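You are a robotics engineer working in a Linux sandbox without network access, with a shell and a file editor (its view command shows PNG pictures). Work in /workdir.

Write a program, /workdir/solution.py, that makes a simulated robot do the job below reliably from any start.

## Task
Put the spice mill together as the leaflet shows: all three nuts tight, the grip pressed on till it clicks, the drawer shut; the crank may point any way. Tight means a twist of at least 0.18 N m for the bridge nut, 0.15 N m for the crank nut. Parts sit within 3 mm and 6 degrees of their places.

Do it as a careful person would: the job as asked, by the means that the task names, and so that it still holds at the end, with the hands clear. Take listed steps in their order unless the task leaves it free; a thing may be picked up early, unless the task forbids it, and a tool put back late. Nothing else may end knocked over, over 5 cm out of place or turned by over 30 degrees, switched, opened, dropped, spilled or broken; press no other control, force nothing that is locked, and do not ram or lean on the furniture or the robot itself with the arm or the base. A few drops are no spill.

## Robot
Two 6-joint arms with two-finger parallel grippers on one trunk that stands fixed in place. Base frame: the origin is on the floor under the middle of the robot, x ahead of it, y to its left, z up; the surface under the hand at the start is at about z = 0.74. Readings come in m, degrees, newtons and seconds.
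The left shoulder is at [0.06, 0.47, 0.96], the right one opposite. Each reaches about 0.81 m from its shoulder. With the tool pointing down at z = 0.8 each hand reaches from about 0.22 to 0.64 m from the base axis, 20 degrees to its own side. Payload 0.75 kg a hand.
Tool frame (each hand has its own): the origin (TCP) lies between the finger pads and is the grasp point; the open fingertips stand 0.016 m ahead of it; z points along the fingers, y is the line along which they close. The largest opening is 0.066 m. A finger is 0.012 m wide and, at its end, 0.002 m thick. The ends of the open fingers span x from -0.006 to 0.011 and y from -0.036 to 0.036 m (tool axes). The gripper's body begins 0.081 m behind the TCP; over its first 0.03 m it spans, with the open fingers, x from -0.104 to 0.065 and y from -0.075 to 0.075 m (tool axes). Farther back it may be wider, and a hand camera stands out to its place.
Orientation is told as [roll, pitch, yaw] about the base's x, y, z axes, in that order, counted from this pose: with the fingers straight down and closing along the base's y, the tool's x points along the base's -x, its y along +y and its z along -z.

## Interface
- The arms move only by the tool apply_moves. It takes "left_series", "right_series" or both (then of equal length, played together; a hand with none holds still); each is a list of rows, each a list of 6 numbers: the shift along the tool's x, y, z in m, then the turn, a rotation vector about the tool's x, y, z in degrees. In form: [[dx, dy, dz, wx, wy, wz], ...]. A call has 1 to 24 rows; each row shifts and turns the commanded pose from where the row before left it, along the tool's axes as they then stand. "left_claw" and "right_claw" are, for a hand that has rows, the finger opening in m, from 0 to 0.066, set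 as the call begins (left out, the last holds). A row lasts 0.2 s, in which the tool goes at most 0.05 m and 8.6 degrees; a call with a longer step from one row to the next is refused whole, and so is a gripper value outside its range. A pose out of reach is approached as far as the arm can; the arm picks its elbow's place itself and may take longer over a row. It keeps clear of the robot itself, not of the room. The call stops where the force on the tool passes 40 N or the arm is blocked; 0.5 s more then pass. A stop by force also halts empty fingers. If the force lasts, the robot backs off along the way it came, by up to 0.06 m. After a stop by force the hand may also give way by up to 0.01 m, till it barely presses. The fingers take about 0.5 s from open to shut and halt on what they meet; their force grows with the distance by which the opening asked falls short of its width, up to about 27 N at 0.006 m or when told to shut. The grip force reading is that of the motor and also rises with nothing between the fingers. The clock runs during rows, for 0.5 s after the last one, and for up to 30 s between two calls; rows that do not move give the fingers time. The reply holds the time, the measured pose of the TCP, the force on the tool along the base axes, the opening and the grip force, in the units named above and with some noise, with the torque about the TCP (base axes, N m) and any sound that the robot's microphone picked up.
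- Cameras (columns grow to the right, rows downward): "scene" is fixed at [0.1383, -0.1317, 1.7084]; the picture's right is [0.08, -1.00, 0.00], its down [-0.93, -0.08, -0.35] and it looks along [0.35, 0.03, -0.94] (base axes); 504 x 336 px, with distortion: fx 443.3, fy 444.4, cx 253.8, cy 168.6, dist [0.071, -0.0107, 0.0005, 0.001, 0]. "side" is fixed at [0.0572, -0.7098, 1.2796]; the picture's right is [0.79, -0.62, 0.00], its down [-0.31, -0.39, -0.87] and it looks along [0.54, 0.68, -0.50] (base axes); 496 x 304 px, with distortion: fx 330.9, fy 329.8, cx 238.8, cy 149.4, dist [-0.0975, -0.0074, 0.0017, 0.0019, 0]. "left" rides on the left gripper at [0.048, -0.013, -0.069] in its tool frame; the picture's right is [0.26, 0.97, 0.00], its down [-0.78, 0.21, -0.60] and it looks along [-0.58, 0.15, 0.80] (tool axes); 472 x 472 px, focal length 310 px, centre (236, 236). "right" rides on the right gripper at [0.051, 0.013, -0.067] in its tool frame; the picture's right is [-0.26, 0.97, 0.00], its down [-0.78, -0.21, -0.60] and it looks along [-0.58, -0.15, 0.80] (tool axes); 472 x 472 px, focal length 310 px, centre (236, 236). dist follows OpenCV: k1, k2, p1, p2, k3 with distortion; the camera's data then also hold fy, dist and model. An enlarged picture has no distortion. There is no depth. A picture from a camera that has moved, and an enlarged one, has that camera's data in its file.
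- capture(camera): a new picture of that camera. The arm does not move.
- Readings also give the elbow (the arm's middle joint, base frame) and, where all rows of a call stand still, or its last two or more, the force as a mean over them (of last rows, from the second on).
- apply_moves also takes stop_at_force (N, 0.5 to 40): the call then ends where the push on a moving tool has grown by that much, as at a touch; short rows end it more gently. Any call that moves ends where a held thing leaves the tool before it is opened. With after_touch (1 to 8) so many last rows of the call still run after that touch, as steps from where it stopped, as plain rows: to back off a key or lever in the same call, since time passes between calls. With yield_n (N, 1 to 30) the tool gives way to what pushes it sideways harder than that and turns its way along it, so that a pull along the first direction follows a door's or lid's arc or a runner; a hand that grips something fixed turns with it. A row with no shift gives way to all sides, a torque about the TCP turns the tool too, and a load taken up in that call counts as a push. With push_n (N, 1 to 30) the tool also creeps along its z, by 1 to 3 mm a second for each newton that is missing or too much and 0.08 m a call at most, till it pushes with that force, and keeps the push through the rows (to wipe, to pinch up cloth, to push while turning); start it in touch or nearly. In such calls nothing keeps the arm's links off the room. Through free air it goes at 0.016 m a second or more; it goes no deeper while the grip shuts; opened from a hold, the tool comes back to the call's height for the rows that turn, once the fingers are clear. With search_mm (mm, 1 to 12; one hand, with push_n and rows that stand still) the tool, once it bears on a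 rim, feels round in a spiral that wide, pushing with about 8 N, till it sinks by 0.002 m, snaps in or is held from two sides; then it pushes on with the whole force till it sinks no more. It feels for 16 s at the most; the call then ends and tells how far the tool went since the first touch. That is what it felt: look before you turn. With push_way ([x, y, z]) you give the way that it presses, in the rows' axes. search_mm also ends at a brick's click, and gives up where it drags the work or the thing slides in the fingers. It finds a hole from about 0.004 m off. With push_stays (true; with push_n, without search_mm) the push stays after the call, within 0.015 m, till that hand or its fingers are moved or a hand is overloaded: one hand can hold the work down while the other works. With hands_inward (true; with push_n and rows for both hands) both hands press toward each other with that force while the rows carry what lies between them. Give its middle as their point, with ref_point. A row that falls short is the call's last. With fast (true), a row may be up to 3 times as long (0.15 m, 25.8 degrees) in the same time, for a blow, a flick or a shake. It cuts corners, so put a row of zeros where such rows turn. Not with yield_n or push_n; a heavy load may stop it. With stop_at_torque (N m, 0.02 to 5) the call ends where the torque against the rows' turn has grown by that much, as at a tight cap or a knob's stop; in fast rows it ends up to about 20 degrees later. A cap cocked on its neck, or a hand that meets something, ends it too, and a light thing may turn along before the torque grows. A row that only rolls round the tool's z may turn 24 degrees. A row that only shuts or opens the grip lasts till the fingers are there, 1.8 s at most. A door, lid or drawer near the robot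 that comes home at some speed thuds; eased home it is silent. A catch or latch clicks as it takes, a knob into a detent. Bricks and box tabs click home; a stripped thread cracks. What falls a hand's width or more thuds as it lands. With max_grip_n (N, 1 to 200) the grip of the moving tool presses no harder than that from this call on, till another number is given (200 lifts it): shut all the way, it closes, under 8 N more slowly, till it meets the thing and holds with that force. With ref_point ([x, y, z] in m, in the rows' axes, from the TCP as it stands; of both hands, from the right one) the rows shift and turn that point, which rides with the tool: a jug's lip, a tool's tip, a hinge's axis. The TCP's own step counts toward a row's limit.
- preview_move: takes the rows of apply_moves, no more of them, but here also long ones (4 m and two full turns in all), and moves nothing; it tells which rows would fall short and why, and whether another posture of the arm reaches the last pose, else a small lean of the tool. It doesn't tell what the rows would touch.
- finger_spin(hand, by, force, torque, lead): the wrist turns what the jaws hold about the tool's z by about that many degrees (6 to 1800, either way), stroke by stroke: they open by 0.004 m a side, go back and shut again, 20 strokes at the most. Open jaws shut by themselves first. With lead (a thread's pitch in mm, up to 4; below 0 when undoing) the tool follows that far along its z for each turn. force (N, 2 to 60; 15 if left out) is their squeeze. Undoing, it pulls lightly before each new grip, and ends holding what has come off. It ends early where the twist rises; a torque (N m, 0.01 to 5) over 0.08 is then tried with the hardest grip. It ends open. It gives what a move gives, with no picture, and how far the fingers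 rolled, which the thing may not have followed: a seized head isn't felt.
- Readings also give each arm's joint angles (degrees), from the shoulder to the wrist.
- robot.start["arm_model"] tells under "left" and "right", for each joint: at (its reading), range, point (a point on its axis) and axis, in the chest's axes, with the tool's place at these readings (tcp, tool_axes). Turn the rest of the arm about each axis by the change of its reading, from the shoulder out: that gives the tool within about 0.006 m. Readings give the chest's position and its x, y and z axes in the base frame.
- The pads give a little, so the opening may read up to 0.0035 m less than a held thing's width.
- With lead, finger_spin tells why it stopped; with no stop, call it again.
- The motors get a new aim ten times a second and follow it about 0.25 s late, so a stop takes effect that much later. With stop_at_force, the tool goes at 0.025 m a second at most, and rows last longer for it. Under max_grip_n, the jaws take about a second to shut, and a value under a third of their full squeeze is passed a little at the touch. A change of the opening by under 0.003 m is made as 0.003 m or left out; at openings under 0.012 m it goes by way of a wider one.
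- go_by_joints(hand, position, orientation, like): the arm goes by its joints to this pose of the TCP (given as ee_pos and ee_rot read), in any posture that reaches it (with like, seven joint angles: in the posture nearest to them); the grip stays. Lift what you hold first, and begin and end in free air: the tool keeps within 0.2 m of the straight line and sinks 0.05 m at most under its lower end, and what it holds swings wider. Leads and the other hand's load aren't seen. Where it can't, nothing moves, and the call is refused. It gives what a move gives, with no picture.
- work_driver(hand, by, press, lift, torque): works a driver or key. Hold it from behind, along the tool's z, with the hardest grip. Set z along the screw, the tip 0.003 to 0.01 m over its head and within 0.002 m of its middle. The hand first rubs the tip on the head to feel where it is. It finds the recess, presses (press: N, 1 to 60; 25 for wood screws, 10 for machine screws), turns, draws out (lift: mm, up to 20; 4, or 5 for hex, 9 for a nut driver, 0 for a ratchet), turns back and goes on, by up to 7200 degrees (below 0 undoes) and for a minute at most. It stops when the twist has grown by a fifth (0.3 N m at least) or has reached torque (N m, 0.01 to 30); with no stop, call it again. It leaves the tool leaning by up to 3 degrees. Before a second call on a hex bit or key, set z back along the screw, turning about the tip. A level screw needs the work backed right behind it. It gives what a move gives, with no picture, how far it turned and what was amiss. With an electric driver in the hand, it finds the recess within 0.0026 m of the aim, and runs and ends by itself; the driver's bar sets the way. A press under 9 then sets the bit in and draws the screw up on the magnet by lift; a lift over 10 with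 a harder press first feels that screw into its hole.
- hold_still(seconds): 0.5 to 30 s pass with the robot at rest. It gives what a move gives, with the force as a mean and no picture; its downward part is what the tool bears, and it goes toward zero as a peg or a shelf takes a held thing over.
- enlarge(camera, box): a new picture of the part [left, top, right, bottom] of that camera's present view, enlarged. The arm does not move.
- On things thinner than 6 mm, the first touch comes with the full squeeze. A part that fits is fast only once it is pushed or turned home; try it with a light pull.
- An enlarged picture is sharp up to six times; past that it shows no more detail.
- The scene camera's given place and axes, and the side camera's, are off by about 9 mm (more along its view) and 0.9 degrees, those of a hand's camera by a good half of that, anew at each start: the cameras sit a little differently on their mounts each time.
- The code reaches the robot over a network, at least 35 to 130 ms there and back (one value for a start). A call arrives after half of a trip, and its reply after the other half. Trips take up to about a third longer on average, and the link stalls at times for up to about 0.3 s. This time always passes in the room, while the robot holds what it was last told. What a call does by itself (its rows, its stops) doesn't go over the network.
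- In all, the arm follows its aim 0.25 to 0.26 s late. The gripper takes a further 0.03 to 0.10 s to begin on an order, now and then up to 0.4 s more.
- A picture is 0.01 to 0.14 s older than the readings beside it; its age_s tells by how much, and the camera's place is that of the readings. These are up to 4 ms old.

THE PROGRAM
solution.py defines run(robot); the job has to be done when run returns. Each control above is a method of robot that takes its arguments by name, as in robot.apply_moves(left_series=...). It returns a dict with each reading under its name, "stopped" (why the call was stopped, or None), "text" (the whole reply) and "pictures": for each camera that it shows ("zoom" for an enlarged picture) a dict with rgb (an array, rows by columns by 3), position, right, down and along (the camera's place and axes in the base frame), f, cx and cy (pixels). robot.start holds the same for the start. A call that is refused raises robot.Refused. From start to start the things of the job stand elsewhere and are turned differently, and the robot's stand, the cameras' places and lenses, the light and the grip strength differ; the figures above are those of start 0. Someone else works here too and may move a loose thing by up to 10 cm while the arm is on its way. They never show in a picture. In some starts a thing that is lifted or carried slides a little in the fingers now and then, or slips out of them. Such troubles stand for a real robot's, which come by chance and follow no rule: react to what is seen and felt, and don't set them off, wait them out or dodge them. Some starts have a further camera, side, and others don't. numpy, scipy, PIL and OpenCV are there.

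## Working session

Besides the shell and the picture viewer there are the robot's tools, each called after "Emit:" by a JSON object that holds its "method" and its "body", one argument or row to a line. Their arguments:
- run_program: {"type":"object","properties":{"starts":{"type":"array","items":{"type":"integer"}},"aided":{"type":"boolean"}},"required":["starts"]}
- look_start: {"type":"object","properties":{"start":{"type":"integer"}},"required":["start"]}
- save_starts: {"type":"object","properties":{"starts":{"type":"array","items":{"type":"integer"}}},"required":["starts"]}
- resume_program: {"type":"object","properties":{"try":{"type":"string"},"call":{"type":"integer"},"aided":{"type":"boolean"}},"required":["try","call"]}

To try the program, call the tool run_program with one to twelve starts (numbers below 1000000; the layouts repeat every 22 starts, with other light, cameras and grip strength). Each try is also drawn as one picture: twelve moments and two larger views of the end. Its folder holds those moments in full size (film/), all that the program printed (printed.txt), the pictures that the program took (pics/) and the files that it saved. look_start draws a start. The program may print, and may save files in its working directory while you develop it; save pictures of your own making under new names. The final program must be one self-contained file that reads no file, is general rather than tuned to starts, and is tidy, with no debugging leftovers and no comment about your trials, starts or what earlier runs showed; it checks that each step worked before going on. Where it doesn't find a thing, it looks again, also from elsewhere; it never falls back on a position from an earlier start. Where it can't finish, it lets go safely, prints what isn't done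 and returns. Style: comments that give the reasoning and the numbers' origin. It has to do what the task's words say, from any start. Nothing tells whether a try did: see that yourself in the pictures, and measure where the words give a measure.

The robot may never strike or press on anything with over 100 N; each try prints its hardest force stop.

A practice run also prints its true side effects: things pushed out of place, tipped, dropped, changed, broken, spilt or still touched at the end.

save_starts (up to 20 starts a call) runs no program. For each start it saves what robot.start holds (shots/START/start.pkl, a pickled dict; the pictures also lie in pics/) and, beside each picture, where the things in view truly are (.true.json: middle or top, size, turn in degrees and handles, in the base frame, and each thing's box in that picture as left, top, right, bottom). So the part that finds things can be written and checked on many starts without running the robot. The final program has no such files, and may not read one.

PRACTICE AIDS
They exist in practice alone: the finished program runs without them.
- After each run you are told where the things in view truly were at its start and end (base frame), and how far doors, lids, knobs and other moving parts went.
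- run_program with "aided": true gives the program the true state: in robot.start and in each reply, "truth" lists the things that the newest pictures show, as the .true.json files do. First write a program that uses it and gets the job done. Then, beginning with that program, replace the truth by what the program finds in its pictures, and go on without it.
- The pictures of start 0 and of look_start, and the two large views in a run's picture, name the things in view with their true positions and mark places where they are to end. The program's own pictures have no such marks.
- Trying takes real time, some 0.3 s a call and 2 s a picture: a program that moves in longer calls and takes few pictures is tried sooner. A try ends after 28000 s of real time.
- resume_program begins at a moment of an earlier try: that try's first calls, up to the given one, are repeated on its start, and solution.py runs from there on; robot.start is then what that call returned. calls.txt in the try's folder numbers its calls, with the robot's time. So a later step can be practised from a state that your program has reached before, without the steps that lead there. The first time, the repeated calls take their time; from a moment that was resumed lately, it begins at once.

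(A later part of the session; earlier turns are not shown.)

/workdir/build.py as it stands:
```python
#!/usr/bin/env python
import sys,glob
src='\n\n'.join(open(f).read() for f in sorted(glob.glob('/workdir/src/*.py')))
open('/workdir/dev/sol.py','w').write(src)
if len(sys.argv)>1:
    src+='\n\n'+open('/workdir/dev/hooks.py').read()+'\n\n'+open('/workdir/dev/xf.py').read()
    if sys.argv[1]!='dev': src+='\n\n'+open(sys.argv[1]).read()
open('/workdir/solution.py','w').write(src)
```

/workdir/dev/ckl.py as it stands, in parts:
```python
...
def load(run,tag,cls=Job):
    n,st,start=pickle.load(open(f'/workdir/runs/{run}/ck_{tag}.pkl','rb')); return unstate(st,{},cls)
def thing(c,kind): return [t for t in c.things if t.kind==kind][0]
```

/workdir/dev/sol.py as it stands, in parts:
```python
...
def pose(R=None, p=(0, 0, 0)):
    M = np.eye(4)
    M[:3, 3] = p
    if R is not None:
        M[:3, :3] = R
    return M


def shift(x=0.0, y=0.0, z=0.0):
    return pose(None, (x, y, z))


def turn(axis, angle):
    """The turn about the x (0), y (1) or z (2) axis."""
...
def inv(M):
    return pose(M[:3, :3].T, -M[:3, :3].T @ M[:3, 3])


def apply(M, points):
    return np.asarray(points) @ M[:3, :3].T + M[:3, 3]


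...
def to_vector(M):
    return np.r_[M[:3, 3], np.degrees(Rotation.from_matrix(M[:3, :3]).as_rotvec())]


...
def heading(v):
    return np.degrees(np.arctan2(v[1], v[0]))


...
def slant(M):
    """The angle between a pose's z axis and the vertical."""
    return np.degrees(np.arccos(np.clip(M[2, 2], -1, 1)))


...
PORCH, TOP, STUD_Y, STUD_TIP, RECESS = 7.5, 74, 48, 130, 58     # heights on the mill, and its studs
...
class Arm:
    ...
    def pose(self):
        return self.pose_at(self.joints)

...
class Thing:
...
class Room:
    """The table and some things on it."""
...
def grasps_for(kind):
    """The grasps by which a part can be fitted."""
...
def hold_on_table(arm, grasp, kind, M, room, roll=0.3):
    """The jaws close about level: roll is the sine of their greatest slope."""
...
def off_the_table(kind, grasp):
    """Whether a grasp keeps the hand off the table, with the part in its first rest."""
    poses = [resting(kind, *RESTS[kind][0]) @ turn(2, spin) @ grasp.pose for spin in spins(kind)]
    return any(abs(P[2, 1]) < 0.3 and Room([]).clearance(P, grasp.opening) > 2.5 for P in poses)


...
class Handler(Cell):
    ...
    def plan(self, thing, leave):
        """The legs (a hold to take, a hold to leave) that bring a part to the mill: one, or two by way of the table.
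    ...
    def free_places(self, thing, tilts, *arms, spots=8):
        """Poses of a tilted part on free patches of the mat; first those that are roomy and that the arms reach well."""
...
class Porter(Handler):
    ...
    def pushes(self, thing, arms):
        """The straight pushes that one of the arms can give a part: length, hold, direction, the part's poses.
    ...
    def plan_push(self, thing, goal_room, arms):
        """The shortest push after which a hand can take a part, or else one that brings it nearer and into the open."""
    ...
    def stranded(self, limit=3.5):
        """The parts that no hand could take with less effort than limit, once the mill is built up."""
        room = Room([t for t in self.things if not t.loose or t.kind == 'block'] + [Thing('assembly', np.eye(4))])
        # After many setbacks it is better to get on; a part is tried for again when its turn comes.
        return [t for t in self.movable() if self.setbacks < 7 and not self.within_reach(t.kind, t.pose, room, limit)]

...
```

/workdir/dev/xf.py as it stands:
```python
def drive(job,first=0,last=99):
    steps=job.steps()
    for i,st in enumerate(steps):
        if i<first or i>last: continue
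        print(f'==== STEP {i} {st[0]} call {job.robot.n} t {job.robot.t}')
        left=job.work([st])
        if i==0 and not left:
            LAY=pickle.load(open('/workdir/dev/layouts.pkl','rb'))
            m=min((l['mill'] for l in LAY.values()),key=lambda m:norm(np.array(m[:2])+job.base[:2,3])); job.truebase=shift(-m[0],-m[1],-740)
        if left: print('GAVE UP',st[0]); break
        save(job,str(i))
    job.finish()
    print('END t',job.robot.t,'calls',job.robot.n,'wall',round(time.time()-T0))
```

Emit:
{"method": "run_program", "body": {
  "starts": [67,44,46,63],
  "aided": true
}}

```text
start 67: the program ran to its end; ended at 2177 s after 1472 calls; force stops 0; side effects: none; picture: runs/050_start67/film.png
truly, at the start (base frame, m): spice drawer middle [0.336, 0.236, 0.756], turned -79.0 degrees; burr spindle middle [0.487, 0.167, 0.805], turned -69.0 degrees; ring burr middle [0.342, 0.135, 0.753], turned -93.0 degrees; copper hopper middle [0.629, 0.295, 0.757], turned -1.0 degrees; mill bridge middle [0.232, -0.13, 0.747], turned 91.0 degrees; mill crank middle [0.482, -0.087, 0.752], turned 174.0 degrees; bridge nut middle [0.418, -0.256, 0.748], turned 110.0 degrees; bridge nut middle [0.364, -0.071, 0.748], turned -103.0 degrees; crank nut middle [0.303, -0.078, 0.749], turned 134.0 degrees; crank grip middle [0.559, 0.013, 0.752], turned 128.0 degrees; spindle block middle [0.487, 0.167, 0.749], turned -69.0 degrees; leaflet middle [0.726, -0.056, 0.873], turned -87.0 degrees
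truly, at the end (base frame, m): spice drawer middle [0.471, 0.029, 0.764], turned -90.0 degrees; burr spindle middle [0.487, 0.03, 0.845], turned -43.0 degrees; ring burr middle [0.486, 0.03, 0.811], turned -139.0 degrees; copper hopper middle [0.486, 0.029, 0.831], turned -40.0 degrees; mill bridge middle [0.487, 0.029, 0.855], turned 90.0 degrees; mill crank middle [0.453, 0.033, 0.896], turned 174.0 degrees; bridge nut middle [0.487, -0.018, 0.87], turned -163.0 degrees; bridge nut middle [0.487, 0.078, 0.87], turned -25.0 degrees; crank nut middle [0.487, 0.03, 0.905], turned -172.0 degrees; crank grip middle [0.56, 0.011, 0.752], turned 141.0 degrees; steel infuser middle [0.397, 0.56, 0.763], turned -90.0 degrees; drip dish middle [0.287, 0.59, 0.748], turned -90.0 degrees; water tank middle [0.527, 0.64, 0.791], turned -90.0 degrees; small oak shelf middle [0.389, 0.71, 0.747], turned -90.0 degrees; cacao vial middle [0.477, -0.67, 0.784], turned -69.0 degrees; drip nozzle middle [0.521, 0.56, 0.768], turned -90.0 degrees
e grip.
   see 1369 crank 0.86 n81 d [ 0.07 -0.26  0.32  0.3  -0.32 -1.82]
  CRANK 0.86 [  0.07  -0.26 144.32  -0.47  -0.47 174.18]
survey grip 0.92 [ 56.87 -18.85   7.74  -0.33  75.2    0.43]
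inspect grip 1.0 [ 56.72 -18.08   7.74   0.18  75.2   -0.24]
Trying to press the grip on: no hand can get at the grip.
   see 1382 crank 0.86 n81 d [ 0.07 -0.24  0.36  0.29 -0.43 -1.8 ]
  CRANK 0.86 [  0.07  -0.24 144.36  -0.65  -0.46 174.2 ]
survey grip 0.92 [ 56.87 -18.86   7.74  -0.38  75.2    0.49]
inspect grip 1.0 [ 56.52 -17.75   7.74   0.18  75.2   -0.24]
Trying to press the grip on: no hand can get at the grip.
   see 1395 crank 0.85 n81 d [ 0.1  -0.26  0.34  0.29 -0.36 -1.81]
  CRANK 0.85 [  0.1   -0.26 144.34  -0.54  -0.46 174.19]
survey grip 0.92 [ 56.88 -18.87   7.74  -0.4   75.2    0.52]
inspect grip 1.0 [ 56.58 -17.75   7.74   0.79  75.2   -1.02]
Trying to press the grip on: no hand can get at the grip.
   see 1408 crank 0.88 n81 d [ 0.04 -0.23  0.14  0.31 -0.08 -1.79]
  CRANK 0.88 [  0.04  -0.23 144.14  -0.1   -0.48 174.21]
survey grip 0.91 [ 56.87 -18.87   7.74  -0.4   75.2    0.53]
inspect grip 1.0 [ 56.55 -17.74   7.74   0.65  75.2   -0.85]
Trying to press the grip on: no hand can get at the grip.
   see 1421 crank 0.89 n81 d [ 0.06 -0.23  0.32  0.3  -0.38 -1.79]
  CRANK 0.89 [  0.06  -0.23 144.32  -0.56  -0.48 174.21]
survey grip 0.92 [ 56.88 -18.86   7.74  -0.39  75.2    0.51]
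inspect grip 1.0 [ 56.41 -17.71   7.74   0.1   75.2   -0.12]
Trying to press the grip on: no hand can get at the grip.
   see 1434 crank 0.89 n81 d [ 0.07 -0.25  0.29  0.31 -0.32 -1.82]
  CRANK 0.89 [  0.07  -0.25 144.29  -0.47  -0.48 174.17]
survey grip 0.92 [ 56.88 -18.8    7.74  -0.26  75.2    0.34]
inspect grip 0.99 [ 56.93 -17.66   7.74   0.68  75.2   -0.88]
Trying to press the grip on: no hand can get at the grip.
   see 1447 crank 0.90 n81 d [ 0.05 -0.24  0.26  0.28 -0.28 -1.8 ]
  CRANK 0.9 [  0.05  -0.24 144.26  -0.41  -0.45 174.2 ]
survey grip 0.92 [ 56.88 -18.8    7.74  -0.26  75.2    0.33]
inspect grip 1.0 [ 56.6  -17.9    7.74   0.07  75.2   -0.09]
Trying to press the grip on: no hand can get at the grip.
   see 1460 crank 0.92 n81 d [-0.03 -0.23  0.51  0.29 -0.76 -1.8 ]
  CRANK 0.92 [ -0.03  -0.23 144.51  -1.15  -0.48 174.2 ]
survey grip 0.92 [ 56.9  -18.79   7.74  -0.25  75.2    0.33]
inspect grip 1.0 [ 56.44 -17.66   7.74   0.11  75.2   -0.15]
Trying to press the grip on: no hand can get at the grip.
GAVE UP press the grip on
END t 2176.9 calls 1472 wall 2053

start 44: the program ran to its end; ended at 1537 s after 1008 calls; force stops 0; side effects: none; picture: runs/050_start44/film.png
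truly, at the start (base frame, m): spice drawer middle [0.489, 0.187, 0.756], turned 121.0 degrees; burr spindle middle [0.508, 0.016, 0.805], turned -104.0 degrees; ring burr middle [0.604, -0.128, 0.753], turned 87.0 degrees; copper hopper middle [0.29, -0.075, 0.757], turned 169.0 degrees; mill bridge middle [0.481, -0.279, 0.747], turned 179.0 degrees; mill crank middle [0.335, -0.318, 0.752], turned 172.0 degrees; bridge nut middle [0.603, -0.278, 0.748], turned -23.0 degrees; bridge nut middle [0.423, -0.005, 0.748], turned -66.0 degrees; crank nut middle [0.319, -0.226, 0.749], turned -112.0 degrees; crank grip middle [0.47, -0.332, 0.752], turned 180.0 degrees; spindle block middle [0.508, 0.016, 0.749], turned -104.0 degrees; steel infuser middle [0.397, 0.41, 0.763], turned -90.0 degrees
truly, at the end (base frame, m): spice drawer middle [0.471, -0.121, 0.764], turned -90.0 degrees; burr spindle middle [0.487, -0.12, 0.846], turned 90.0 degrees; ring burr middle [0.487, -0.12, 0.811], turned 77.0 degrees; copper hopper middle [0.488, -0.12, 0.831], turned 169.0 degrees; mill bridge middle [0.487, -0.12, 0.855], turned -90.0 degrees; mill crank middle [0.457, -0.105, 0.896], turned 153.0 degrees; bridge nut middle [0.487, -0.072, 0.87], turned 121.0 degrees; bridge nut middle [0.487, -0.168, 0.87], turned -37.0 degrees; crank nut middle [0.487, -0.12, 0.905], turned 166.0 degrees; crank grip middle [0.425, -0.089, 0.91], turned -78.0 degrees; tank lid middle [0.272, 0.62, 0.753], turned -90.0 degrees; small oak shelf middle [0.389, 0.56, 0.747], turned -90.0 degrees; drip dish middle [0.287, 0.44, 0.748], turned -90.0 degrees; steel infuser middle [0.397, 0.41, 0.763], turned -90.0 degrees; water tank middle [0.527, 0.49, 0.791], turned -90.0 degrees; amber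 brewing glass middle [0.527, 0.57, 0.781], turned -90.0 degrees
53 t 1460.6 wall 1266
==== STEP 12 press the grip on call 953 t 1460.6
   see 956 crank 0.93 n78 d [ 0.23 -1.14  0.98 -0.15 -1.26  1.91]
  CRANK 0.93 [  0.23  -1.14 144.98  -1.69  -0.27 149.9 ]
PLAN grip right 0.3 0.3 [-5.79  0.   29.39] 40 [-60.56  35.1  153.7    0.     0.    69.9 ]
   see 959 grip 0.99 n164 d [ 0.74 -1.47  0.17  0.14  0.09 -1.18]
   see 961 grip 0.97 n225 d [-0.2  -0.04 -0.23  0.22 -0.    0.02]
before [-0.46  0.6   0.34  0.12  0.08 -0.31]
width 25.0 [-0.66  0.89 -0.26 -0.01  0.12 -0.25]
   see 970 grip 0.98 n206 d [-0.41  0.23 -0.14  0.11  0.57 -0.06]
   see 970 grip 0.98 n206 d [-0.41  0.23 -0.14  0.12  0.57 -0.06]
    sink [-2.05  1.09 12.39  0.73 -0.61  0.13] 0 [-0.9  0.5  0.1]
    sink [-1.04  0.39  1.79  0.12  0.07  0.04] 0 [-0.6  0.6  0.6]
    sink [ 0.13 -0.17 -1.18  0.04  0.1   0.05] 0 [-0.8 -1.   1.3]
   see 977 mill 0.81 n36 d [ 0.27  0.67 -0.4  -0.12 -0.03 -0.  ]
   see 977 crank 0.89 n168 d [-0.09  0.51 -0.22  0.05 -0.11 -0.04]
   see 978 grip 0.94 n207 d [-0.02  0.03  0.05  0.12 -0.    0.65]
   see 978 grip 0.94 n207 d [-0.02  0.03  0.05  0.12 -0.    0.65]
    sink [ 2.77 -0.61  2.41  0.13 -0.35 -0.13] 0 [ 0.3 -0.4  0.9]
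    sink [ 1.09 -0.22  0.12 -0.3   0.01 -0.25] 0 [0.9 1.2 0.4]
    sink [ 0.34 -0.05 14.93  0.08  0.01  0.36] 2.9 [-1.5 -0.2  2.6]
    sink [ 0.71  0.59 12.45  0.09  0.01  0.37] 0 [-0.5 -0.6  0.8]
    sink [ 1.67  1.09 10.37  0.26 -0.19  0.35] 0 [-1.   0.8  0.6]
    sink [ 0.93  0.95  7.62  0.31 -0.12  0.43] 0 [ 0.1 -0.1  1. ]
    sink [ 0.99  0.93  4.46  0.33 -0.12  0.45] 0 [0.1 0.6 0.7]
    sink [ 1.46  1.61  3.27  0.51 -0.25  0.29] 0 [0.  0.7 3.9]
    sink [ 1.44  2.7   2.88  0.8  -0.41  0.33] 2.6 [-1.3  1.   4.3]
    sink [ 0.84  3.05  2.07  0.64 -0.21  0.16] 4.8 [-2.   0.2  7.4]
  LEFT grip 15.5 2.1 [ 0.84  3.05  2.07  0.64 -0.21  0.16]
   see 995 grip 0.95 n212 d [-0.06 -0.1   0.01 -0.17  0.08  0.78]
   see 995 grip 0.95 n212 d [-0.06 -0.1   0.01 -0.17  0.08  0.78]
  FOLLOWED [ 1.35  3.27  1.91  0.52 -0.07  0.93]
    press [-0.71 -1.49 -6.   -0.26  0.03 -0.47] [-0.7  1.6 12.2] 
    press [-0.64 -2.3  -6.   -0.32  0.29 -0.36] [-0.7  1.5 15.3] 
   ! 998 {'heard': 'snap'}
    press [-0.73 -2.52 -6.   -0.5   0.42 -0.25] [-1.2  2.5 18.9] snap
   see 1004 mill 0.74 n36 d [-0.24 -0.13  0.32 -0.    0.13 -0.22]
   see 1004 grip 0.51 n47 d [-0.06 -0.39 -0.59 -0.24 -0.14  0.  ]
  SEATED grip 0.51 47 [-0.06 -0.39 -0.59 -0.24 -0.14  0.  ]
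CHECKPOINT 12 call 1005 t 1530.2 wall 1324
END t 1537.0 calls 1008 wall 1328

start 46: the program ran to its end; ended at 3706 s after 3125 calls; force stops 0; side effects: none; picture: runs/050_start46/film.png
truly, at the start (base frame, m): spice drawer middle [0.43, 0.13, 0.756], turned -1.0 degrees; burr spindle middle [0.65, 0.093, 0.805], turned -110.0 degrees; ring burr middle [0.428, 0.034, 0.753], turned -105.0 degrees; copper hopper middle [0.532, 0.274, 0.757], turned -27.0 degrees; mill bridge middle [0.584, -0.367, 0.747], turned 26.0 degrees; mill crank middle [0.445, -0.393, 0.752], turned 41.0 degrees; bridge nut middle [0.414, -0.096, 0.748], turned -99.0 degrees; bridge nut middle [0.667, -0.165, 0.748], turned 102.0 degrees; crank nut middle [0.45, -0.025, 0.749], turned -145.0 degrees; crank grip middle [0.478, -0.208, 0.752], turned -173.0 degrees
truly, at the end (base frame, m): spice drawer middle [0.524, 0.104, 0.756], turned -130.0 degrees; burr spindle middle [0.65, 0.093, 0.805], turned -110.0 degrees; ring burr middle [0.428, 0.034, 0.753], turned -105.0 degrees; copper hopper middle [0.532, 0.274, 0.757], turned -27.0 degrees; mill bridge middle [0.584, -0.367, 0.747], turned 26.0 degrees; mill crank middle [0.445, -0.393, 0.752], turned 41.0 degrees; bridge nut middle [0.414, -0.096, 0.748], turned -99.0 degrees; bridge nut middle [0.667, -0.165, 0.748], turned 102.0 degrees; crank nut middle [0.373, 0.006, 0.749], turned -120.0 degrees; crank grip middle [0.478, -0.208, 0.752], turned -173.0 degrees; drip dish middle [0.387, 0.49, 0.748], turned -90.0 degrees; tank lid middle [0.372, 0.67, 0.753], turned -90.0 degrees; small oak shelf middle [0.489, 0.61, 0.747], turned -90.0 degrees; steel infuser middle [0.497, 0.46, 0.763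], turned -90.0 degrees
 0.0 [-21.08   0.    26.46   0.   160.     0.  ] [-56.92 168.22   0.     0.     0.   -40.  ]
   see 3061 drawer 0.81 n510 d [0.73 0.35 0.54 0.22 0.18 0.1 ]
   see 3063 drawer 0.83 n533 d [-0.2  -0.26  0.51  0.26  0.19 -0.02]
before [ 0.04  0.08 -1.97  0.08  0.14  0.12]
width 56.800000000000004 [ 0.07 -0.27 -1.98  0.22  0.02 -0.11]
   see 3079 drawer 0.91 n511 d [-0.38  0.14  0.04  0.18 -0.07 -0.26]
   see 3079 drawer 0.91 n511 d [-0.38  0.14  0.04  0.18 -0.07 -0.26]
   see 3082 drawer 0.91 n508 d [-0.02  0.    0.02  0.02 -0.   -0.01]
   see 3082 drawer 0.91 n508 d [-0.01 -0.    0.01  0.02 -0.   -0.01]
    sink [-2.1   0.93 28.4   0.49  0.35 -0.07] 0 [-2.8  2.5 -0.4]
    sink [ 1.24 -0.39 25.52 -0.17 -0.14  0.17] 0 [-0.6 -0.6  0. ]
    sink [ 1.48  0.58 22.78 -0.02 -0.4  -0.  ] 0 [-0.8  0.   0.7]
    sink [ 0.03  0.64 19.08  0.03  0.09  0.18] 0 [0.1 0.1 0.7]
    sink [-0.38  0.23 15.29 -0.11  0.21  0.21] 0 [0.6 0.5 0.8]
    sink [-0.58  0.47 10.21  0.01  0.23 -0.16] 0 [-0.9  1.2  0.4]
    sink [-0.78  1.21  5.34  0.22  0.31 -0.11] 0 [-1.2  2.4 -0.1]
    sink [-0.26  0.75  0.61  0.17  0.23  0.  ] 0 [-2.4  2.2  2.5]
CARRY drawer left 0.0 0.0 [-21.08   0.    26.46   0.   160.     0.  ] [-56.92 168.22   0.     0.     0.   -40.  ]
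   see 3095 drawer 0.80 n514 d [ 0.64 -0.11  0.69  0.22  0.17  0.05]
   see 3097 drawer 0.84 n530 d [-0.32  0.1   0.72  0.26  0.2  -0.03]
before [-0.45  0.59  0.77  0.18  0.29 -0.03]
width 56.800000000000004 [ 0.41 -0.67  1.17  0.   -0.08  0.02]
   see 3109 drawer 0.92 n509 d [ 0.9  -1.    0.21 -0.11 -0.29 -0.09]
   see 3109 drawer 0.92 n509 d [ 0.9  -1.    0.21 -0.11 -0.28 -0.09]
   see 3112 drawer 0.91 n513 d [-0.   -0.02  0.    0.01  0.   -0.  ]
   see 3112 drawer 0.91 n513 d [-0.   -0.02  0.    0.01  0.01 -0.  ]
    sink [-1.6   0.54 29.65  0.06  0.27  0.17] 0 [-1.9  2.1  0.2]
    sink [-1.21  0.78 25.88  0.27  0.36  0.21] 0 [-2.5  1.9  0.5]
    sink [ 1.69 -1.26 23.06 -0.2  -0.44 -0.31] 0 [-0.5  0.7  1.2]
    sink [ 1.18 -1.78 21.07 -0.33 -0.32 -0.18] 0 [ 0.1 -0.5  0. ]
    sink [ 0.26 -0.36 16.93 -0.12 -0.1   0.03] 0 [-1.3  0.7  0.9]
    sink [-0.36  0.76 12.79  0.08  0.12  0.13] 0 [-0.1 -0.2  0.8]
    sink [-0.89  1.48  7.26  0.28  0.35  0.14] 0 [-1.   1.3  0.8]
    sink [-0.35  0.82  2.78  0.09  0.11  0.15] 0 [-1.7  1.6  0.6]
    sink [ 0.28 -0.17  0.42 -0.14 -0.1  -0.35] 0 [-2.4  1.1  3.7]
Trying to put the drawer in: no way was found to bring the drawer to the mill.
GAVE UP put the drawer in
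END t 3705.6 calls 3125 wall 2747

start 63: the program ran to its end; ended at 1570 s after 1015 calls; force stops 0; side effects: none; picture: runs/050_start63/film.png
truly, at the start (base frame, m): spice drawer middle [0.272, 0.079, 0.756], turned -177.0 degrees; burr spindle middle [0.508, 0.195, 0.805], turned -84.0 degrees; ring burr middle [0.388, 0.418, 0.753], turned -80.0 degrees; copper hopper middle [0.53, 0.331, 0.757], turned 151.0 degrees; mill bridge middle [0.275, -0.299, 0.747], turned 13.0 degrees; mill crank middle [0.443, -0.194, 0.752], turned 170.0 degrees; bridge nut middle [0.498, -0.089, 0.748], turned 46.0 degrees; bridge nut middle [0.27, -0.368, 0.748], turned 89.0 degrees; crank nut middle [0.339, -0.136, 0.749], turned 132.0 degrees; crank grip middle [0.525, -0.371, 0.752], turned -82.0 degrees; spindle block middle [0.508, 0.195, 0.749], turned -84.0 degrees; leaflet middle [0.709, -0.009, 0.873], turned -88.0 degrees
truly, at the end (base frame, m): spice drawer middle [0.421, 0.031, 0.764], turned -90.0 degrees; burr spindle middle [0.437, 0.03, 0.846], turned -137.0 degrees; ring burr middle [0.437, 0.03, 0.811], turned -171.0 degrees; copper hopper middle [0.437, 0.03, 0.831], turned 103.0 degrees; mill bridge middle [0.437, 0.029, 0.855], turned -90.0 degrees; mill crank middle [0.404, 0.019, 0.896], turned -162.0 degrees; bridge nut middle [0.437, 0.078, 0.87], turned 148.0 degrees; bridge nut middle [0.437, -0.018, 0.87], turned 13.0 degrees; crank nut middle [0.436, 0.03, 0.905], turned 78.0 degrees; crank grip middle [0.37, 0.008, 0.91], turned 137.0 degrees; steel infuser middle [0.347, 0.56, 0.763], turned -90.0 degrees; drip dish middle [0.237, 0.59, 0.748], turned -90.0 degrees; water tank middle [0.477, 0.64,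 0.791], turned -90.0 degrees; cacao vial middle [0.427, -0.67, 0.784], turned -69.0 degrees; drip nozzle middle [0.471, 0.56, 0.768], turned -90.0 degrees; small oak shelf middle [0.338, 0.71, 0.747], turned -90.0 degrees
[ 0.31  0.49 15.3   0.22  0.15 -0.08] 0 [-0.7 -2.1  0.8]
    sink [ 0.52  1.19 14.61  0.21  0.05  0.02] 2.3 [-1.3 -1.   2.6]
    sink [ 0.23  1.6  14.21  0.21 -0.05  0.12] 4.9 [-2.6 -0.7  6.1]
  LEFT grip 15.5 14.2 [ 0.23  1.6  14.21  0.21 -0.05  0.12]
   see 973 mill 0.00 n0 d [0. 0. 0. 0. 0. 0.]
   see 973 crank 0.69 n137 d [ 0.42 -0.59 -0.1   0.06 -0.19 -0.21]
   see 974 grip 0.96 n205 d [-0.03  0.   -0.01  0.01  0.06 -0.06]
   see 974 grip 0.96 n205 d [-0.03  0.   -0.01  0.01  0.06 -0.06]
    sink [ 0.33 -1.27 11.84  0.53 -0.09 -0.02] 4.0 [-0.2 -1.4  0.2]
    sink [ 0.82 -0.87 14.02  0.56 -0.29 -0.04] 9.2 [-0.5 -2.2 -0.4]
    sink [ 0.6   0.11 15.    0.51 -0.28 -0.13] 13.2 [-0.4 -3.5 -0.2]
    sink [ 0.89 -0.39 13.03  0.2  -0.25 -0.14] 0 [-1.6 -3.4  0.5]
    sink [ 0.8  -0.29 11.83  0.26 -0.16 -0.15] 0 [-0.8  1.6  1.5]
    sink [-0.97  0.52  9.26  0.16 -0.15  0.08] 0 [ 0.3 -0.4  1.5]
    sink [-0.95  1.41  7.55  0.17  0.05  0.38] 0 [0.1 0.8 0.9]
    sink [-1.44 -0.56  3.41 -0.13  0.16  0.18] 0 [-0.7 -0.8  0.8]
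    sink [-0.16 -1.56 -2.34 -0.65  0.3  -0.17] 0 [-0.9 -4.1  0.6]
    sink [-0.19 -0.34 14.76 -0.03  0.03 -0.24] 2.9 [-0.3 -0.4  0. ]
    sink [-0.56 -0.03 13.76  0.24  0.1  -0.1 ] 4.9 [-0.1  0.4 -0.1]
    sink [-0.85 -0.02 11.98  0.13  0.11  0.03] 0 [ 0.3 -0.3  0.8]
    sink [-0.83  0.29  8.6   0.18  0.09  0.02] 0 [-0.6  0.6  2.5]
    sink [-1.01 -0.19  6.12  0.19  0.19  0.03] 0 [-0.9  0.9  0.8]
    sink [-1.09 -0.18  3.25  0.18  0.08  0.04] 0 [0.4 0.5 1.7]
    sink [-1.57  0.33  1.37  0.12 -0.02  0.15] 0 [-0.9  0.5  3.1]
    sink [-1.85  0.65  1.28  0.15 -0.33  0.35] 1.8 [-1.3  0.   4. ]
    sink [-2.23  1.34  1.   -0.18 -0.61  0.63] 4.5 [-2.5 -4.3  7.1]
  LEFT grip 15.5 1.0 [-2.23  1.34  1.   -0.18 -0.61  0.63]
   see 999 grip 0.96 n205 d [ 0.    0.01 -0.01  0.04 -0.08 -0.15]
   see 999 grip 0.96 n205 d [ 0.    0.01 -0.01  0.04 -0.08 -0.15]
  FOLLOWED [-1.91  1.64  1.2  -0.13 -0.71  0.63]
    press [ 1.14 -0.81 -6.    0.07  0.36 -0.31] [-2.8 -4.8 10.7] 
    press [ 1.33 -0.98 -6.   -0.08  0.41 -0.2 ] [-6.4 -6.2 16.3] 
    press [ 1.62 -1.78 -6.   -0.18  0.42 -0.32] [-5.4 -1.9 17.2] 
   ! 1003 {'heard': 'snap'}
    press [ 1.76 -2.49 -6.   -0.31  0.48 -0.34] [-6.  -1.7 21.1] snap
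   see 1009 mill 0.94 n43 d [ 0.52 -0.26 -0.32  0.08  0.15  0.02]
   see 1009 grip 0.94 n57 d [-0.6   0.11  0.32  0.29 -0.03 -0.  ]
  SEATED grip 0.94 57 [-0.6   0.11  0.32  0.29 -0.03 -0.  ]
CHECKPOINT 12 call 1010 t 1559.8 wall 1348
END t 1570.2 calls 1015 wall 1353
```

```bash
cd /workdir; G='====|Trying|GAVE|PLAN|CARRY|SHOVE|inspect|survey|  !'; grep -E "$G" runs/050_start67/printed.txt | cut -c1-170 | sed -n '10,/STEP 5/p' | head -60; echo; grep -E "$G" runs/050_start46/printed.txt | cut -c1-170 | sed -n '10,24p'
```

```text
survey cap 0.99 [-183.65 -108.4     0.      0.      0.     14.84]
survey grip 1.0 [ 57.17 -23.05   7.74 -11.46  74.58  14.88]
==== STEP 1 put the drawer in call 82 t 88.0
PLAN drawer left 0.5 0.3 [-21.08   0.    26.46] 20 [-52.   0.   9.   0.   3.   0.]
==== STEP 2 shut the drawer call 128 t 142.6
==== STEP 3 stand the spindle in the body call 154 t 173.7
SHOVE bridge right 0.7 [-262.97 -233.08   19.26 -154.84   41.33   56.36] [38.18 38.18  0.  ] [-247.07 -139.02    0.      0.      0.    123.51]
inspect bridge 0.78 [-248.73 -131.62    0.      0.      0.    108.48]
SHOVE bridge right 0.6 [-247.5  -198.24   21.5  -164.05   43.68   36.37] [26.87 26.87  0.  ] [-244.   -123.7     0.      0.      0.    132.43]
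inspect bridge 0.87 [-246.41 -116.44    0.      0.      0.    123.98]
PLAN spindle left 0.2 0.4 [-4.5   0.   87.79] 30 [  0.    0.   59.5   0.    0.  -40. ]
PLAN spindle right 0.3 0.6 [-4.5   0.   87.79] 30 [ 0.   0.  59.5  0.   0.  50. ]
==== STEP 4 put the ring burr on call 323 t 397.4
PLAN ring left 0.3 0.9 [-3.08  0.   29.46] 20 [  0.   0.  67.   0.   0. -70.]
Trying to put the ring burr on: the ring is not where it was.
survey ring 0.86 [-145.93  105.32    0.      0.      0.     -0.27]
inspect ring 0.52 [-145.84  105.71    0.      0.      0.     -2.68]
PLAN ring left 0.3 0.9 [-3.08  0.   29.46] 20 [  0.   0.  67.   0.   0. -70.]
==== STEP 5 put the hopper on call 390 t 474.4

survey cap 0.94 [-137.59   44.59    0.      0.      0.     36.1 ]
survey grip 1.0 [-113.22 -153.67    7.74  -49.9    62.98   64.79]
==== STEP 1 put the drawer in call 110 t 100.4
CARRY cap right 0.2 0.0 [ -3.08   0.    19.46   0.   160.     0.  ] [-215.   75.    0.    0.    0.   60.]
CARRY drawer left 0.2 0.0 [ -18.   -0.   25. -180.    0.    0.] [-123.08  206.78    0.      0.      0.    140.  ]
CARRY drawer left 0.0 0.0 [ -14.92   -0.     26.46 -177.27    0.     31.26] [-123.08  206.78    0.      0.      0.    140.  ]
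CARRY drawer left 0.0 0.0 [ -14.92   -0.     26.46 -177.27    0.     31.26] [-123.08  206.78    0.      0.      0.    140.  ]
CARRY drawer left 0.0 0.0 [ -14.92   -0.     26.46 -177.27    0.     31.26] [-123.08  206.78    0.      0.      0.    140.  ]
CARRY drawer left 0.0 0.0 [ -14.92   -0.     26.46 -177.27    0.     31.26] [-123.08  206.78    0.      0.      0.    140.  ]
CARRY drawer left 0.0 0.0 [ -14.92   -0.     26.46 -177.27    0.     31.26] [-123.08  206.78    0.      0.      0.    140.  ]
CARRY drawer left 0.0 0.0 [ -14.92   -0.     26.46 -177.27    0.     31.26] [-123.08  206.78    0.      0.      0.    140.  ]
CARRY drawer left 0.0 0.0 [ -14.92   -0.     26.46 -177.27    0.     31.26] [-123.08  206.78    0.      0.      0.    140.  ]
Trying to put the drawer in: no way was found to bring the drawer to the mill.
CARRY drawer left 0.0 0.0 [ -14.92   -0.     26.46 -177.27    0.     31.26] [-123.08  206.78    0.      0.      0.    140.  ]
CARRY drawer left 0.0 0.0 [ -14.92   -0.     26.46 -177.27    0.     31.26] [-123.08  206.78    0.      0.      0.    140.  ]
```

```bash
cd /workdir; cat dev/ckl.py; ./build.py; cat > dev/dr0.py <<'E'
from ckl import *
c=load('050_start46','0'); c.setbacks=0
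for t in c.things: print(t.kind,to_vector(t.pose))
d=thing(c,'drawer')
begun = shift(-52, 0, PORCH + 1.5) @ turn(1, 3)
leave= partial(hold_on_mill, [begun], (-42, 0, 0))
room=c.room(d)
for g in grasps_for('drawer'):
  for arm in c.arms:
    h=leave(arm,g,room); t=hold_on_table(arm,g,'drawer',d.pose,room)
    if h.cost<np.inf or t.cost<np.inf: print(arm.side,to_vector(g.pose),'leave',round(h.cost,2),'take',round(t.cost,2),off_the_table('drawer',g))
for a in c.arms:
  for b in c.arms:
    F=c.free_places(d,(0,0),a,b); print(a.side,b.side,len(F),sorted({tuple(apply(M,d.shape.middle)[:2].round()) for M in F}))
print(c.plan(d,leave))
E
python dev/dr0.py
```

```text
import sol
from sol import *
import pickle,sys,time
np.set_printoptions(precision=1,suppress=True,linewidth=200)
def unstate(o,memo,cls):
    if type(o) is tuple and o and isinstance(o[0],str) and o[0]=='@robot': return None
    if type(o) is tuple and o and isinstance(o[0],str) and o[0]=='@shape': return SHAPES.get(o[1])
    if type(o) is dict and '@cls' in o:
        if id(o) not in memo:
            c=cls if o['@cls']=='Job' else getattr(sol,o['@cls']); memo[id(o)]=x=c.__new__(c); x.__dict__.update({k:unstate(v,memo,cls) for k,v in o.items() if k!='@cls'})
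        return memo[id(o)]
    if type(o) in(list,tuple): return type(o)(unstate(v,memo,cls) for v in o)
    if type(o) is dict: return {k:unstate(v,memo,cls) for k,v in o.items()}
    return o
def load(run,tag,cls=Job):
    n,st,start=pickle.load(open(f'/workdir/runs/{run}/ck_{tag}.pkl','rb')); return unstate(st,{},cls)
def thing(c,kind): return [t for t in c.things if t.kind==kind][0]
mill [0. 0. 0. 0. 0. 0.]
stand [-582.    71.6 -739.8    0.     0.    -0.4]
leaflet [144.   41.3   1.3   0.3  30.4  -1.3]
drawer [-157.8  210.9    0.     0.     0.    89.1]
block [ 62.8 163.7   0.    0.    0.   69.9]
hopper [-55.7 345.3   0.    0.    0.   -0.1]
bridge [  -3.3 -297.6    0.     0.     0.    26.2]
crank [-167.1 -346.9   -0.     0.     0.    41.4]
ring [-160.   104.1    0.     0.     0.    -3. ]
nut [-174.   -26.1    0.     0.     0.     1. ]
nut [ 80.6 -94.8   0.    0.    0.   -0.5]
cap [-137.6   44.6    0.     0.     0.    36.1]
grip [-113.2 -153.7    7.7  -49.9   63.    64.8]
spindle [ 62.8 163.7  18.    0.    0.   69.9]
left [-19.6   0.   26.9   0.  170.    0. ] leave inf take 0.49 True
right [-19.6   0.   26.9   0.  170.    0. ] leave 1.77 take inf True
left [-21.1   0.   26.5   0.  160.    0. ] leave inf take 0.61 True
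right [-21.1   0.   26.5   0.  160.    0. ] leave 0.46 take inf True
left [-22.5   0.   25.8   0.  150.    0. ] leave inf take 1.44 True
right [-22.5   0.   25.8   0.  150.    0. ] leave 0.38 take inf True
right [-23.5   0.   25.1   0.  142.    0. ] leave 0.45 take inf True
right [-24.4   0.   24.4   0.  135.    0. ] leave 0.61 take inf True
right [-25.1   0.   23.5   0.  128.    0. ] leave 0.78 take inf True
left [ -16.4   -0.    26.9 -179.3    0.    15.7] leave inf take 0.22 True
left [ -14.9   -0.    26.5 -177.3    0.    31.3] leave inf take 0.33 True
left [ -13.5   -0.    25.8 -173.9    0.    46.6] leave inf take 0.47 True
left [ -12.5   -0.    25.1 -170.2    0.    58.6] leave inf take 0.59 True
left [ -11.6   -0.    24.4 -166.3    0.    68.9] leave inf take 0.67 True
left [ -10.9   -0.    23.5 -161.8    0.    78.9] leave inf take 0.79 True
left left 144 [(np.float64(-165.0), np.float64(225.0)), (np.float64(-165.0), np.float64(250.0)), (np.float64(-165.0), np.float64(275.0)), (np.float64(-165.0), np.float64(300.0)), (np.float64(-140.0), np.float64(225.0)), (np.float64(-140.0), np.float64(250.0)), (np.float64(-140.0), np.float64(275.0)), (np.float64(-115.0), np.float64(225.0))]
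left right 144 [(np.float64(-140.0), np.float64(225.0)), (np.float64(-115.0), np.float64(200.0)), (np.float64(-115.0), np.float64(225.0)), (np.float64(-90.0), np.float64(175.0)), (np.float64(-90.0), np.float64(200.0)), (np.float64(-65.0), np.float64(150.0)), (np.float64(-65.0), np.float64(175.0)), (np.float64(-65.0), np.float64(200.0))]
right left 144 [(np.float64(-140.0), np.float64(225.0)), (np.float64(-115.0), np.float64(200.0)), (np.float64(-115.0), np.float64(225.0)), (np.float64(-90.0), np.float64(175.0)), (np.float64(-90.0), np.float64(200.0)), (np.float64(-65.0), np.float64(150.0)), (np.float64(-65.0), np.float64(175.0)), (np.float64(-65.0), np.float64(200.0))]
right right 144 [(np.float64(-165.0), np.float64(-225.0)), (np.float64(-140.0), np.float64(-225.0)), (np.float64(-115.0), np.float64(-225.0)), (np.float64(-90.0), np.float64(-225.0)), (np.float64(-65.0), np.float64(-225.0)), (np.float64(-40.0), np.float64(-200.0)), (np.float64(-15.0), np.float64(-200.0)), (np.float64(-15.0), np.float64(-175.0))]
(np.float64(inf), [(<sol.Hold object at 0x7fc9ad8259d0>, <sol.Hold object at 0x7fc9ad826350>)])
```

```bash
cd /workdir; nproc; free -g | head -2; cat > dev/rk0.py <<'E'
from ckl import *
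c=load('050_start67','2'); c.setbacks=0
thing(c,'bridge').pose=shift(-246,-116)@turn(2,124)
for t in c.things: 
    if t.kind in('grip','leaflet','stand','block','crank'): print(t.kind,to_vector(t.pose),t.middle)
g=thing(c,'grip'); sp=thing(c,'spindle')
print([t.kind for t in c.stranded()],[t.kind for t in c.stranded(np.inf)])
for arm in c.arms:
  for gr in grasps_for('spindle'):
    if gr.pose[2,3]<70: continue
    arm.held=sp,inv(gr.pose); arm.width=8
    P=list(c.pushes(g,[arm]))
    room = c.room(g, sp) + Room([Thing('assembly', np.eye(4))])
    pp=c.plan_push(g,room,[arm]) if P else None
    print(arm.side,gr.pose[2,3].round(),(180-slant(gr.pose)).round(),len(P),sorted({(round(heading(p[2])),round(p[1].cost,1)) for p in P}),pp and (pp[1],pp[2][:3,3]),flush=True)
    arm.held=None
E
python dev/rk0.py; sed -n '/STEP 3/,/STEP 4/p' runs/050_start67/printed.txt | grep -E "see .* spindle|PLAN" | head
```

```text
2
               total        used        free      shared  buff/cache   available
Mem:               3           0           2           0           1           3
PLAN spindle left 0.2 0.4 [-4.5   0.   87.79] 30 [  0.    0.   59.5   0.    0.  -40. ]
   see 213 spindle 0.71 n161 d [-0.93 -0.58  0.42  0.16  0.28 -0.  ]
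   see 215 spindle 0.72 n191 d [-0.07  0.1  -0.28  0.15 -0.03 -0.  ]
   see 231 spindle 0.77 n164 d [ 1.83 -0.87  0.   -0.3  -0.05  0.03]
   see 231 spindle 0.78 n161 d [ 1.92 -0.9  -0.21 -0.28  0.18  0.01]
   see 240 spindle 0.79 n137 d [ 1.73 -0.86  0.1  -0.5  -1.04 -0.01]
   see 240 spindle 0.80 n138 d [ 1.86 -0.91 -0.04 -0.42 -0.92 -0.05]
   see 256 spindle 0.76 n165 d [-1.51  0.81 -0.08  0.59  1.05  0.04]
   see 256 spindle 0.77 n165 d [-1.51  0.81 -0.08  0.59  1.06  0.04]
   see 271 spindle 0.85 n119 d [-1.9   1.09 -0.02  0.66  1.23  0.01]Traceback (most recent call last):
  File "/workdir/dev/rk0.py", line 5, in <module>
    if t.kind in('grip','leaflet','stand','block','crank'): print(t.kind,to_vector(t.pose),t.middle)
                                                                                           ^^^^^^^^
  File "/workdir/dev/sol.py", line 687, in middle
    return apply(self.pose, self.shape.middle)
                            ^^^^^^^^^^^^^^^^^
AttributeError: 'NoneType' object has no attribute 'middle'
```

```bash
cd /workdir; sed -i 's/,t.middle)$/)/' dev/rk0.py; python dev/rk0.py;  sed -n '/STEP 3/,/STEP 4/p' runs/050_start67/printed.txt | grep -v "see .* mill\|sink\|shove" | cut -c1-140 | tail -42
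```

```text
stand [-491.7  -33.4 -740.3    0.     0.     0.2]
leaflet [137.9 -91.   -0.2  -0.7  30.    3.2]
block [ -0.1 137.7   0.    0.    0.   21.5]
crank [  29.2 -120.8   -0.     0.     0.   174.4]
grip [ 57.2 -23.1   7.7 -11.5  74.6  14.9]
['grip'] ['grip']
left 75.0 10.0 0 [] None
left 74.0 20.0 0 [] None
left 74.0 30.0 0 [] None
left 73.0 38.0 0 [] None
left 72.0 45.0 0 [] None
left 72.0 52.0 0 [] None
left 89.0 10.0 0 [] None
left 88.0 20.0 0 [] None
left 88.0 30.0 0 [] None
left 87.0 38.0 0 [] None
left 86.0 45.0 0 [] None
left 86.0 52.0 0 [] None
right 75.0 10.0 0 [] None
right 74.0 20.0 0 [] None
right 74.0 30.0 0 [] None
right 73.0 38.0 0 [] None
right 72.0 45.0 0 [] None
right 72.0 52.0 0 [] None
right 89.0 10.0 0 [] None
right 88.0 20.0 0 [] None
right 88.0 30.0 0 [] None
right 87.0 38.0 0 [] None
right 86.0 45.0 0 [] None
right 86.0 52.0 0 [] None
==== STEP 3 stand the spindle in the body call 154 t 173.7
SHOVE bridge right 0.7 [-262.97 -233.08   19.26 -154.84   41.33   56.36] [38.18 38.18  0.  ] [-247.07 -139.02    0.      0.      0.    123.5
   see 161 bridge 0.96 n282 d [ 1.85 -3.19 -0.27 -0.52 -0.5  -0.39]
inspect bridge 0.78 [-248.73 -131.62    0.      0.      0.    108.48]
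SHOVE bridge right 0.6 [-247.5  -198.24   21.5  -164.05   43.68   36.37] [26.87 26.87  0.  ] [-244.   -123.7     0.      0.      0.    132.4
   see 189 bridge 0.64 n200 d [-0.15 -0.98 -0.26 -0.31  0.    0.73]
inspect bridge 0.87 [-246.41 -116.44    0.      0.      0.    123.98]
PLAN spindle left 0.2 0.4 [-4.5   0.   87.79] 30 [  0.    0.   59.5   0.    0.  -40. ]
   see 213 spindle 0.71 n161 d [-0.93 -0.58  0.42  0.16  0.28 -0.  ]
   see 215 spindle 0.72 n191 d [-0.07  0.1  -0.28  0.15 -0.03 -0.  ]
before [ 0.21 -0.35 -0.31  0.02 -0.33 -0.02]
width 9.0 [ 0.2  -0.25 -0.41  0.02 -0.33 -0.02]
   see 231 spindle 0.77 n164 d [ 1.83 -0.87  0.   -0.3  -0.05  0.03]
   see 231 spindle 0.78 n161 d [ 1.92 -0.9  -0.21 -0.28  0.18  0.01]
   see 240 spindle 0.79 n137 d [ 1.73 -0.86  0.1  -0.5  -1.04 -0.01]
   see 240 spindle 0.80 n138 d [ 1.86 -0.91 -0.04 -0.42 -0.92 -0.05]
  LEFT spindle 11 9.4 [ 0.69 -1.86  9.37 -0.64 -0.45 -0.24]
   see 256 spindle 0.76 n165 d [-1.51  0.81 -0.08  0.59  1.05  0.04]
   see 256 spindle 0.77 n165 d [-1.51  0.81 -0.08  0.59  1.06  0.04]
  LEFT spindle 11 0.1 [-0.52 -0.32  0.08  0.04  0.09 -0.14]
   see 271 spindle 0.85 n119 d [-1.9   1.09 -0.02  0.66  1.23  0.01]
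   see 271 spindle 0.83 n120 d [-1.87  1.09 -0.1   0.7   1.27  0.01]
  FOLLOWED [-2.32  1.33 -0.32  0.73  1.3  -0.18]
   see 274 spindle 0.72 n78 d [-0.04  0.4   0.09  0.37  0.27 -0.  ]
  SEATED spindle 0.72 78 [-0.04  0.4   0.09  0.37  0.27  0.  ]
PLAN spindle right 0.3 0.6 [-4.5   0.   87.79] 30 [ 0.   0.  59.5  0.   0.  50. ]
   see 278 spindle 0.79 n127 d [-1.6  -0.79  1.35 -0.01  0.01 -0.  ]
   see 280 spindle 0.78 n140 d [0.25 0.57 1.41 0.01 0.13 0.  ]
before [ 0.41  0.03  0.94  0.1  -0.19  0.18]
width 9.1 [ 0.68  0.45  0.43  0.13  0.02 -0.21]
   see 299 spindle 0.73 n171 d [ 1.53  1.49  0.94  0.53 -0.39 -0.18]
   see 299 spindle 0.76 n168 d [ 2.6   2.44 -1.29  1.77 -1.83  0.14]
   see 308 spindle 0.78 n147 d [ 0.44  0.58 -1.36  0.73 -0.71  0.2 ]
   see 308 spindle 0.79 n147 d [ 0.41  0.56 -1.36  0.73 -0.69  0.2 ]
  LEFT spindle 11 0.9 [-0.24 -0.59  0.88 -0.19  0.22  0.19]
   see 319 spindle 0.84 n127 d [ 0.04  0.11  0.07  0.19 -0.14  0.13]
   see 319 spindle 0.87 n127 d [-2.85 -2.36 -0.5  -1.89  2.29 -0.06]
  FOLLOWED [-0.88 -0.65  1.01 -0.07  0.02  0.34]
   see 322 spindle 0.86 n74 d [-0.55 -0.46  0.04 -0.42  0.37  0.  ]
  SEATED spindle 0.86 74 [-0.55 -0.46  0.03 -0.42  0.37  0.  ]
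CHECKPOINT 3 call 323 t 397.4 wall 344
==== STEP 4 put the ring burr on call 323 t 397.4
```

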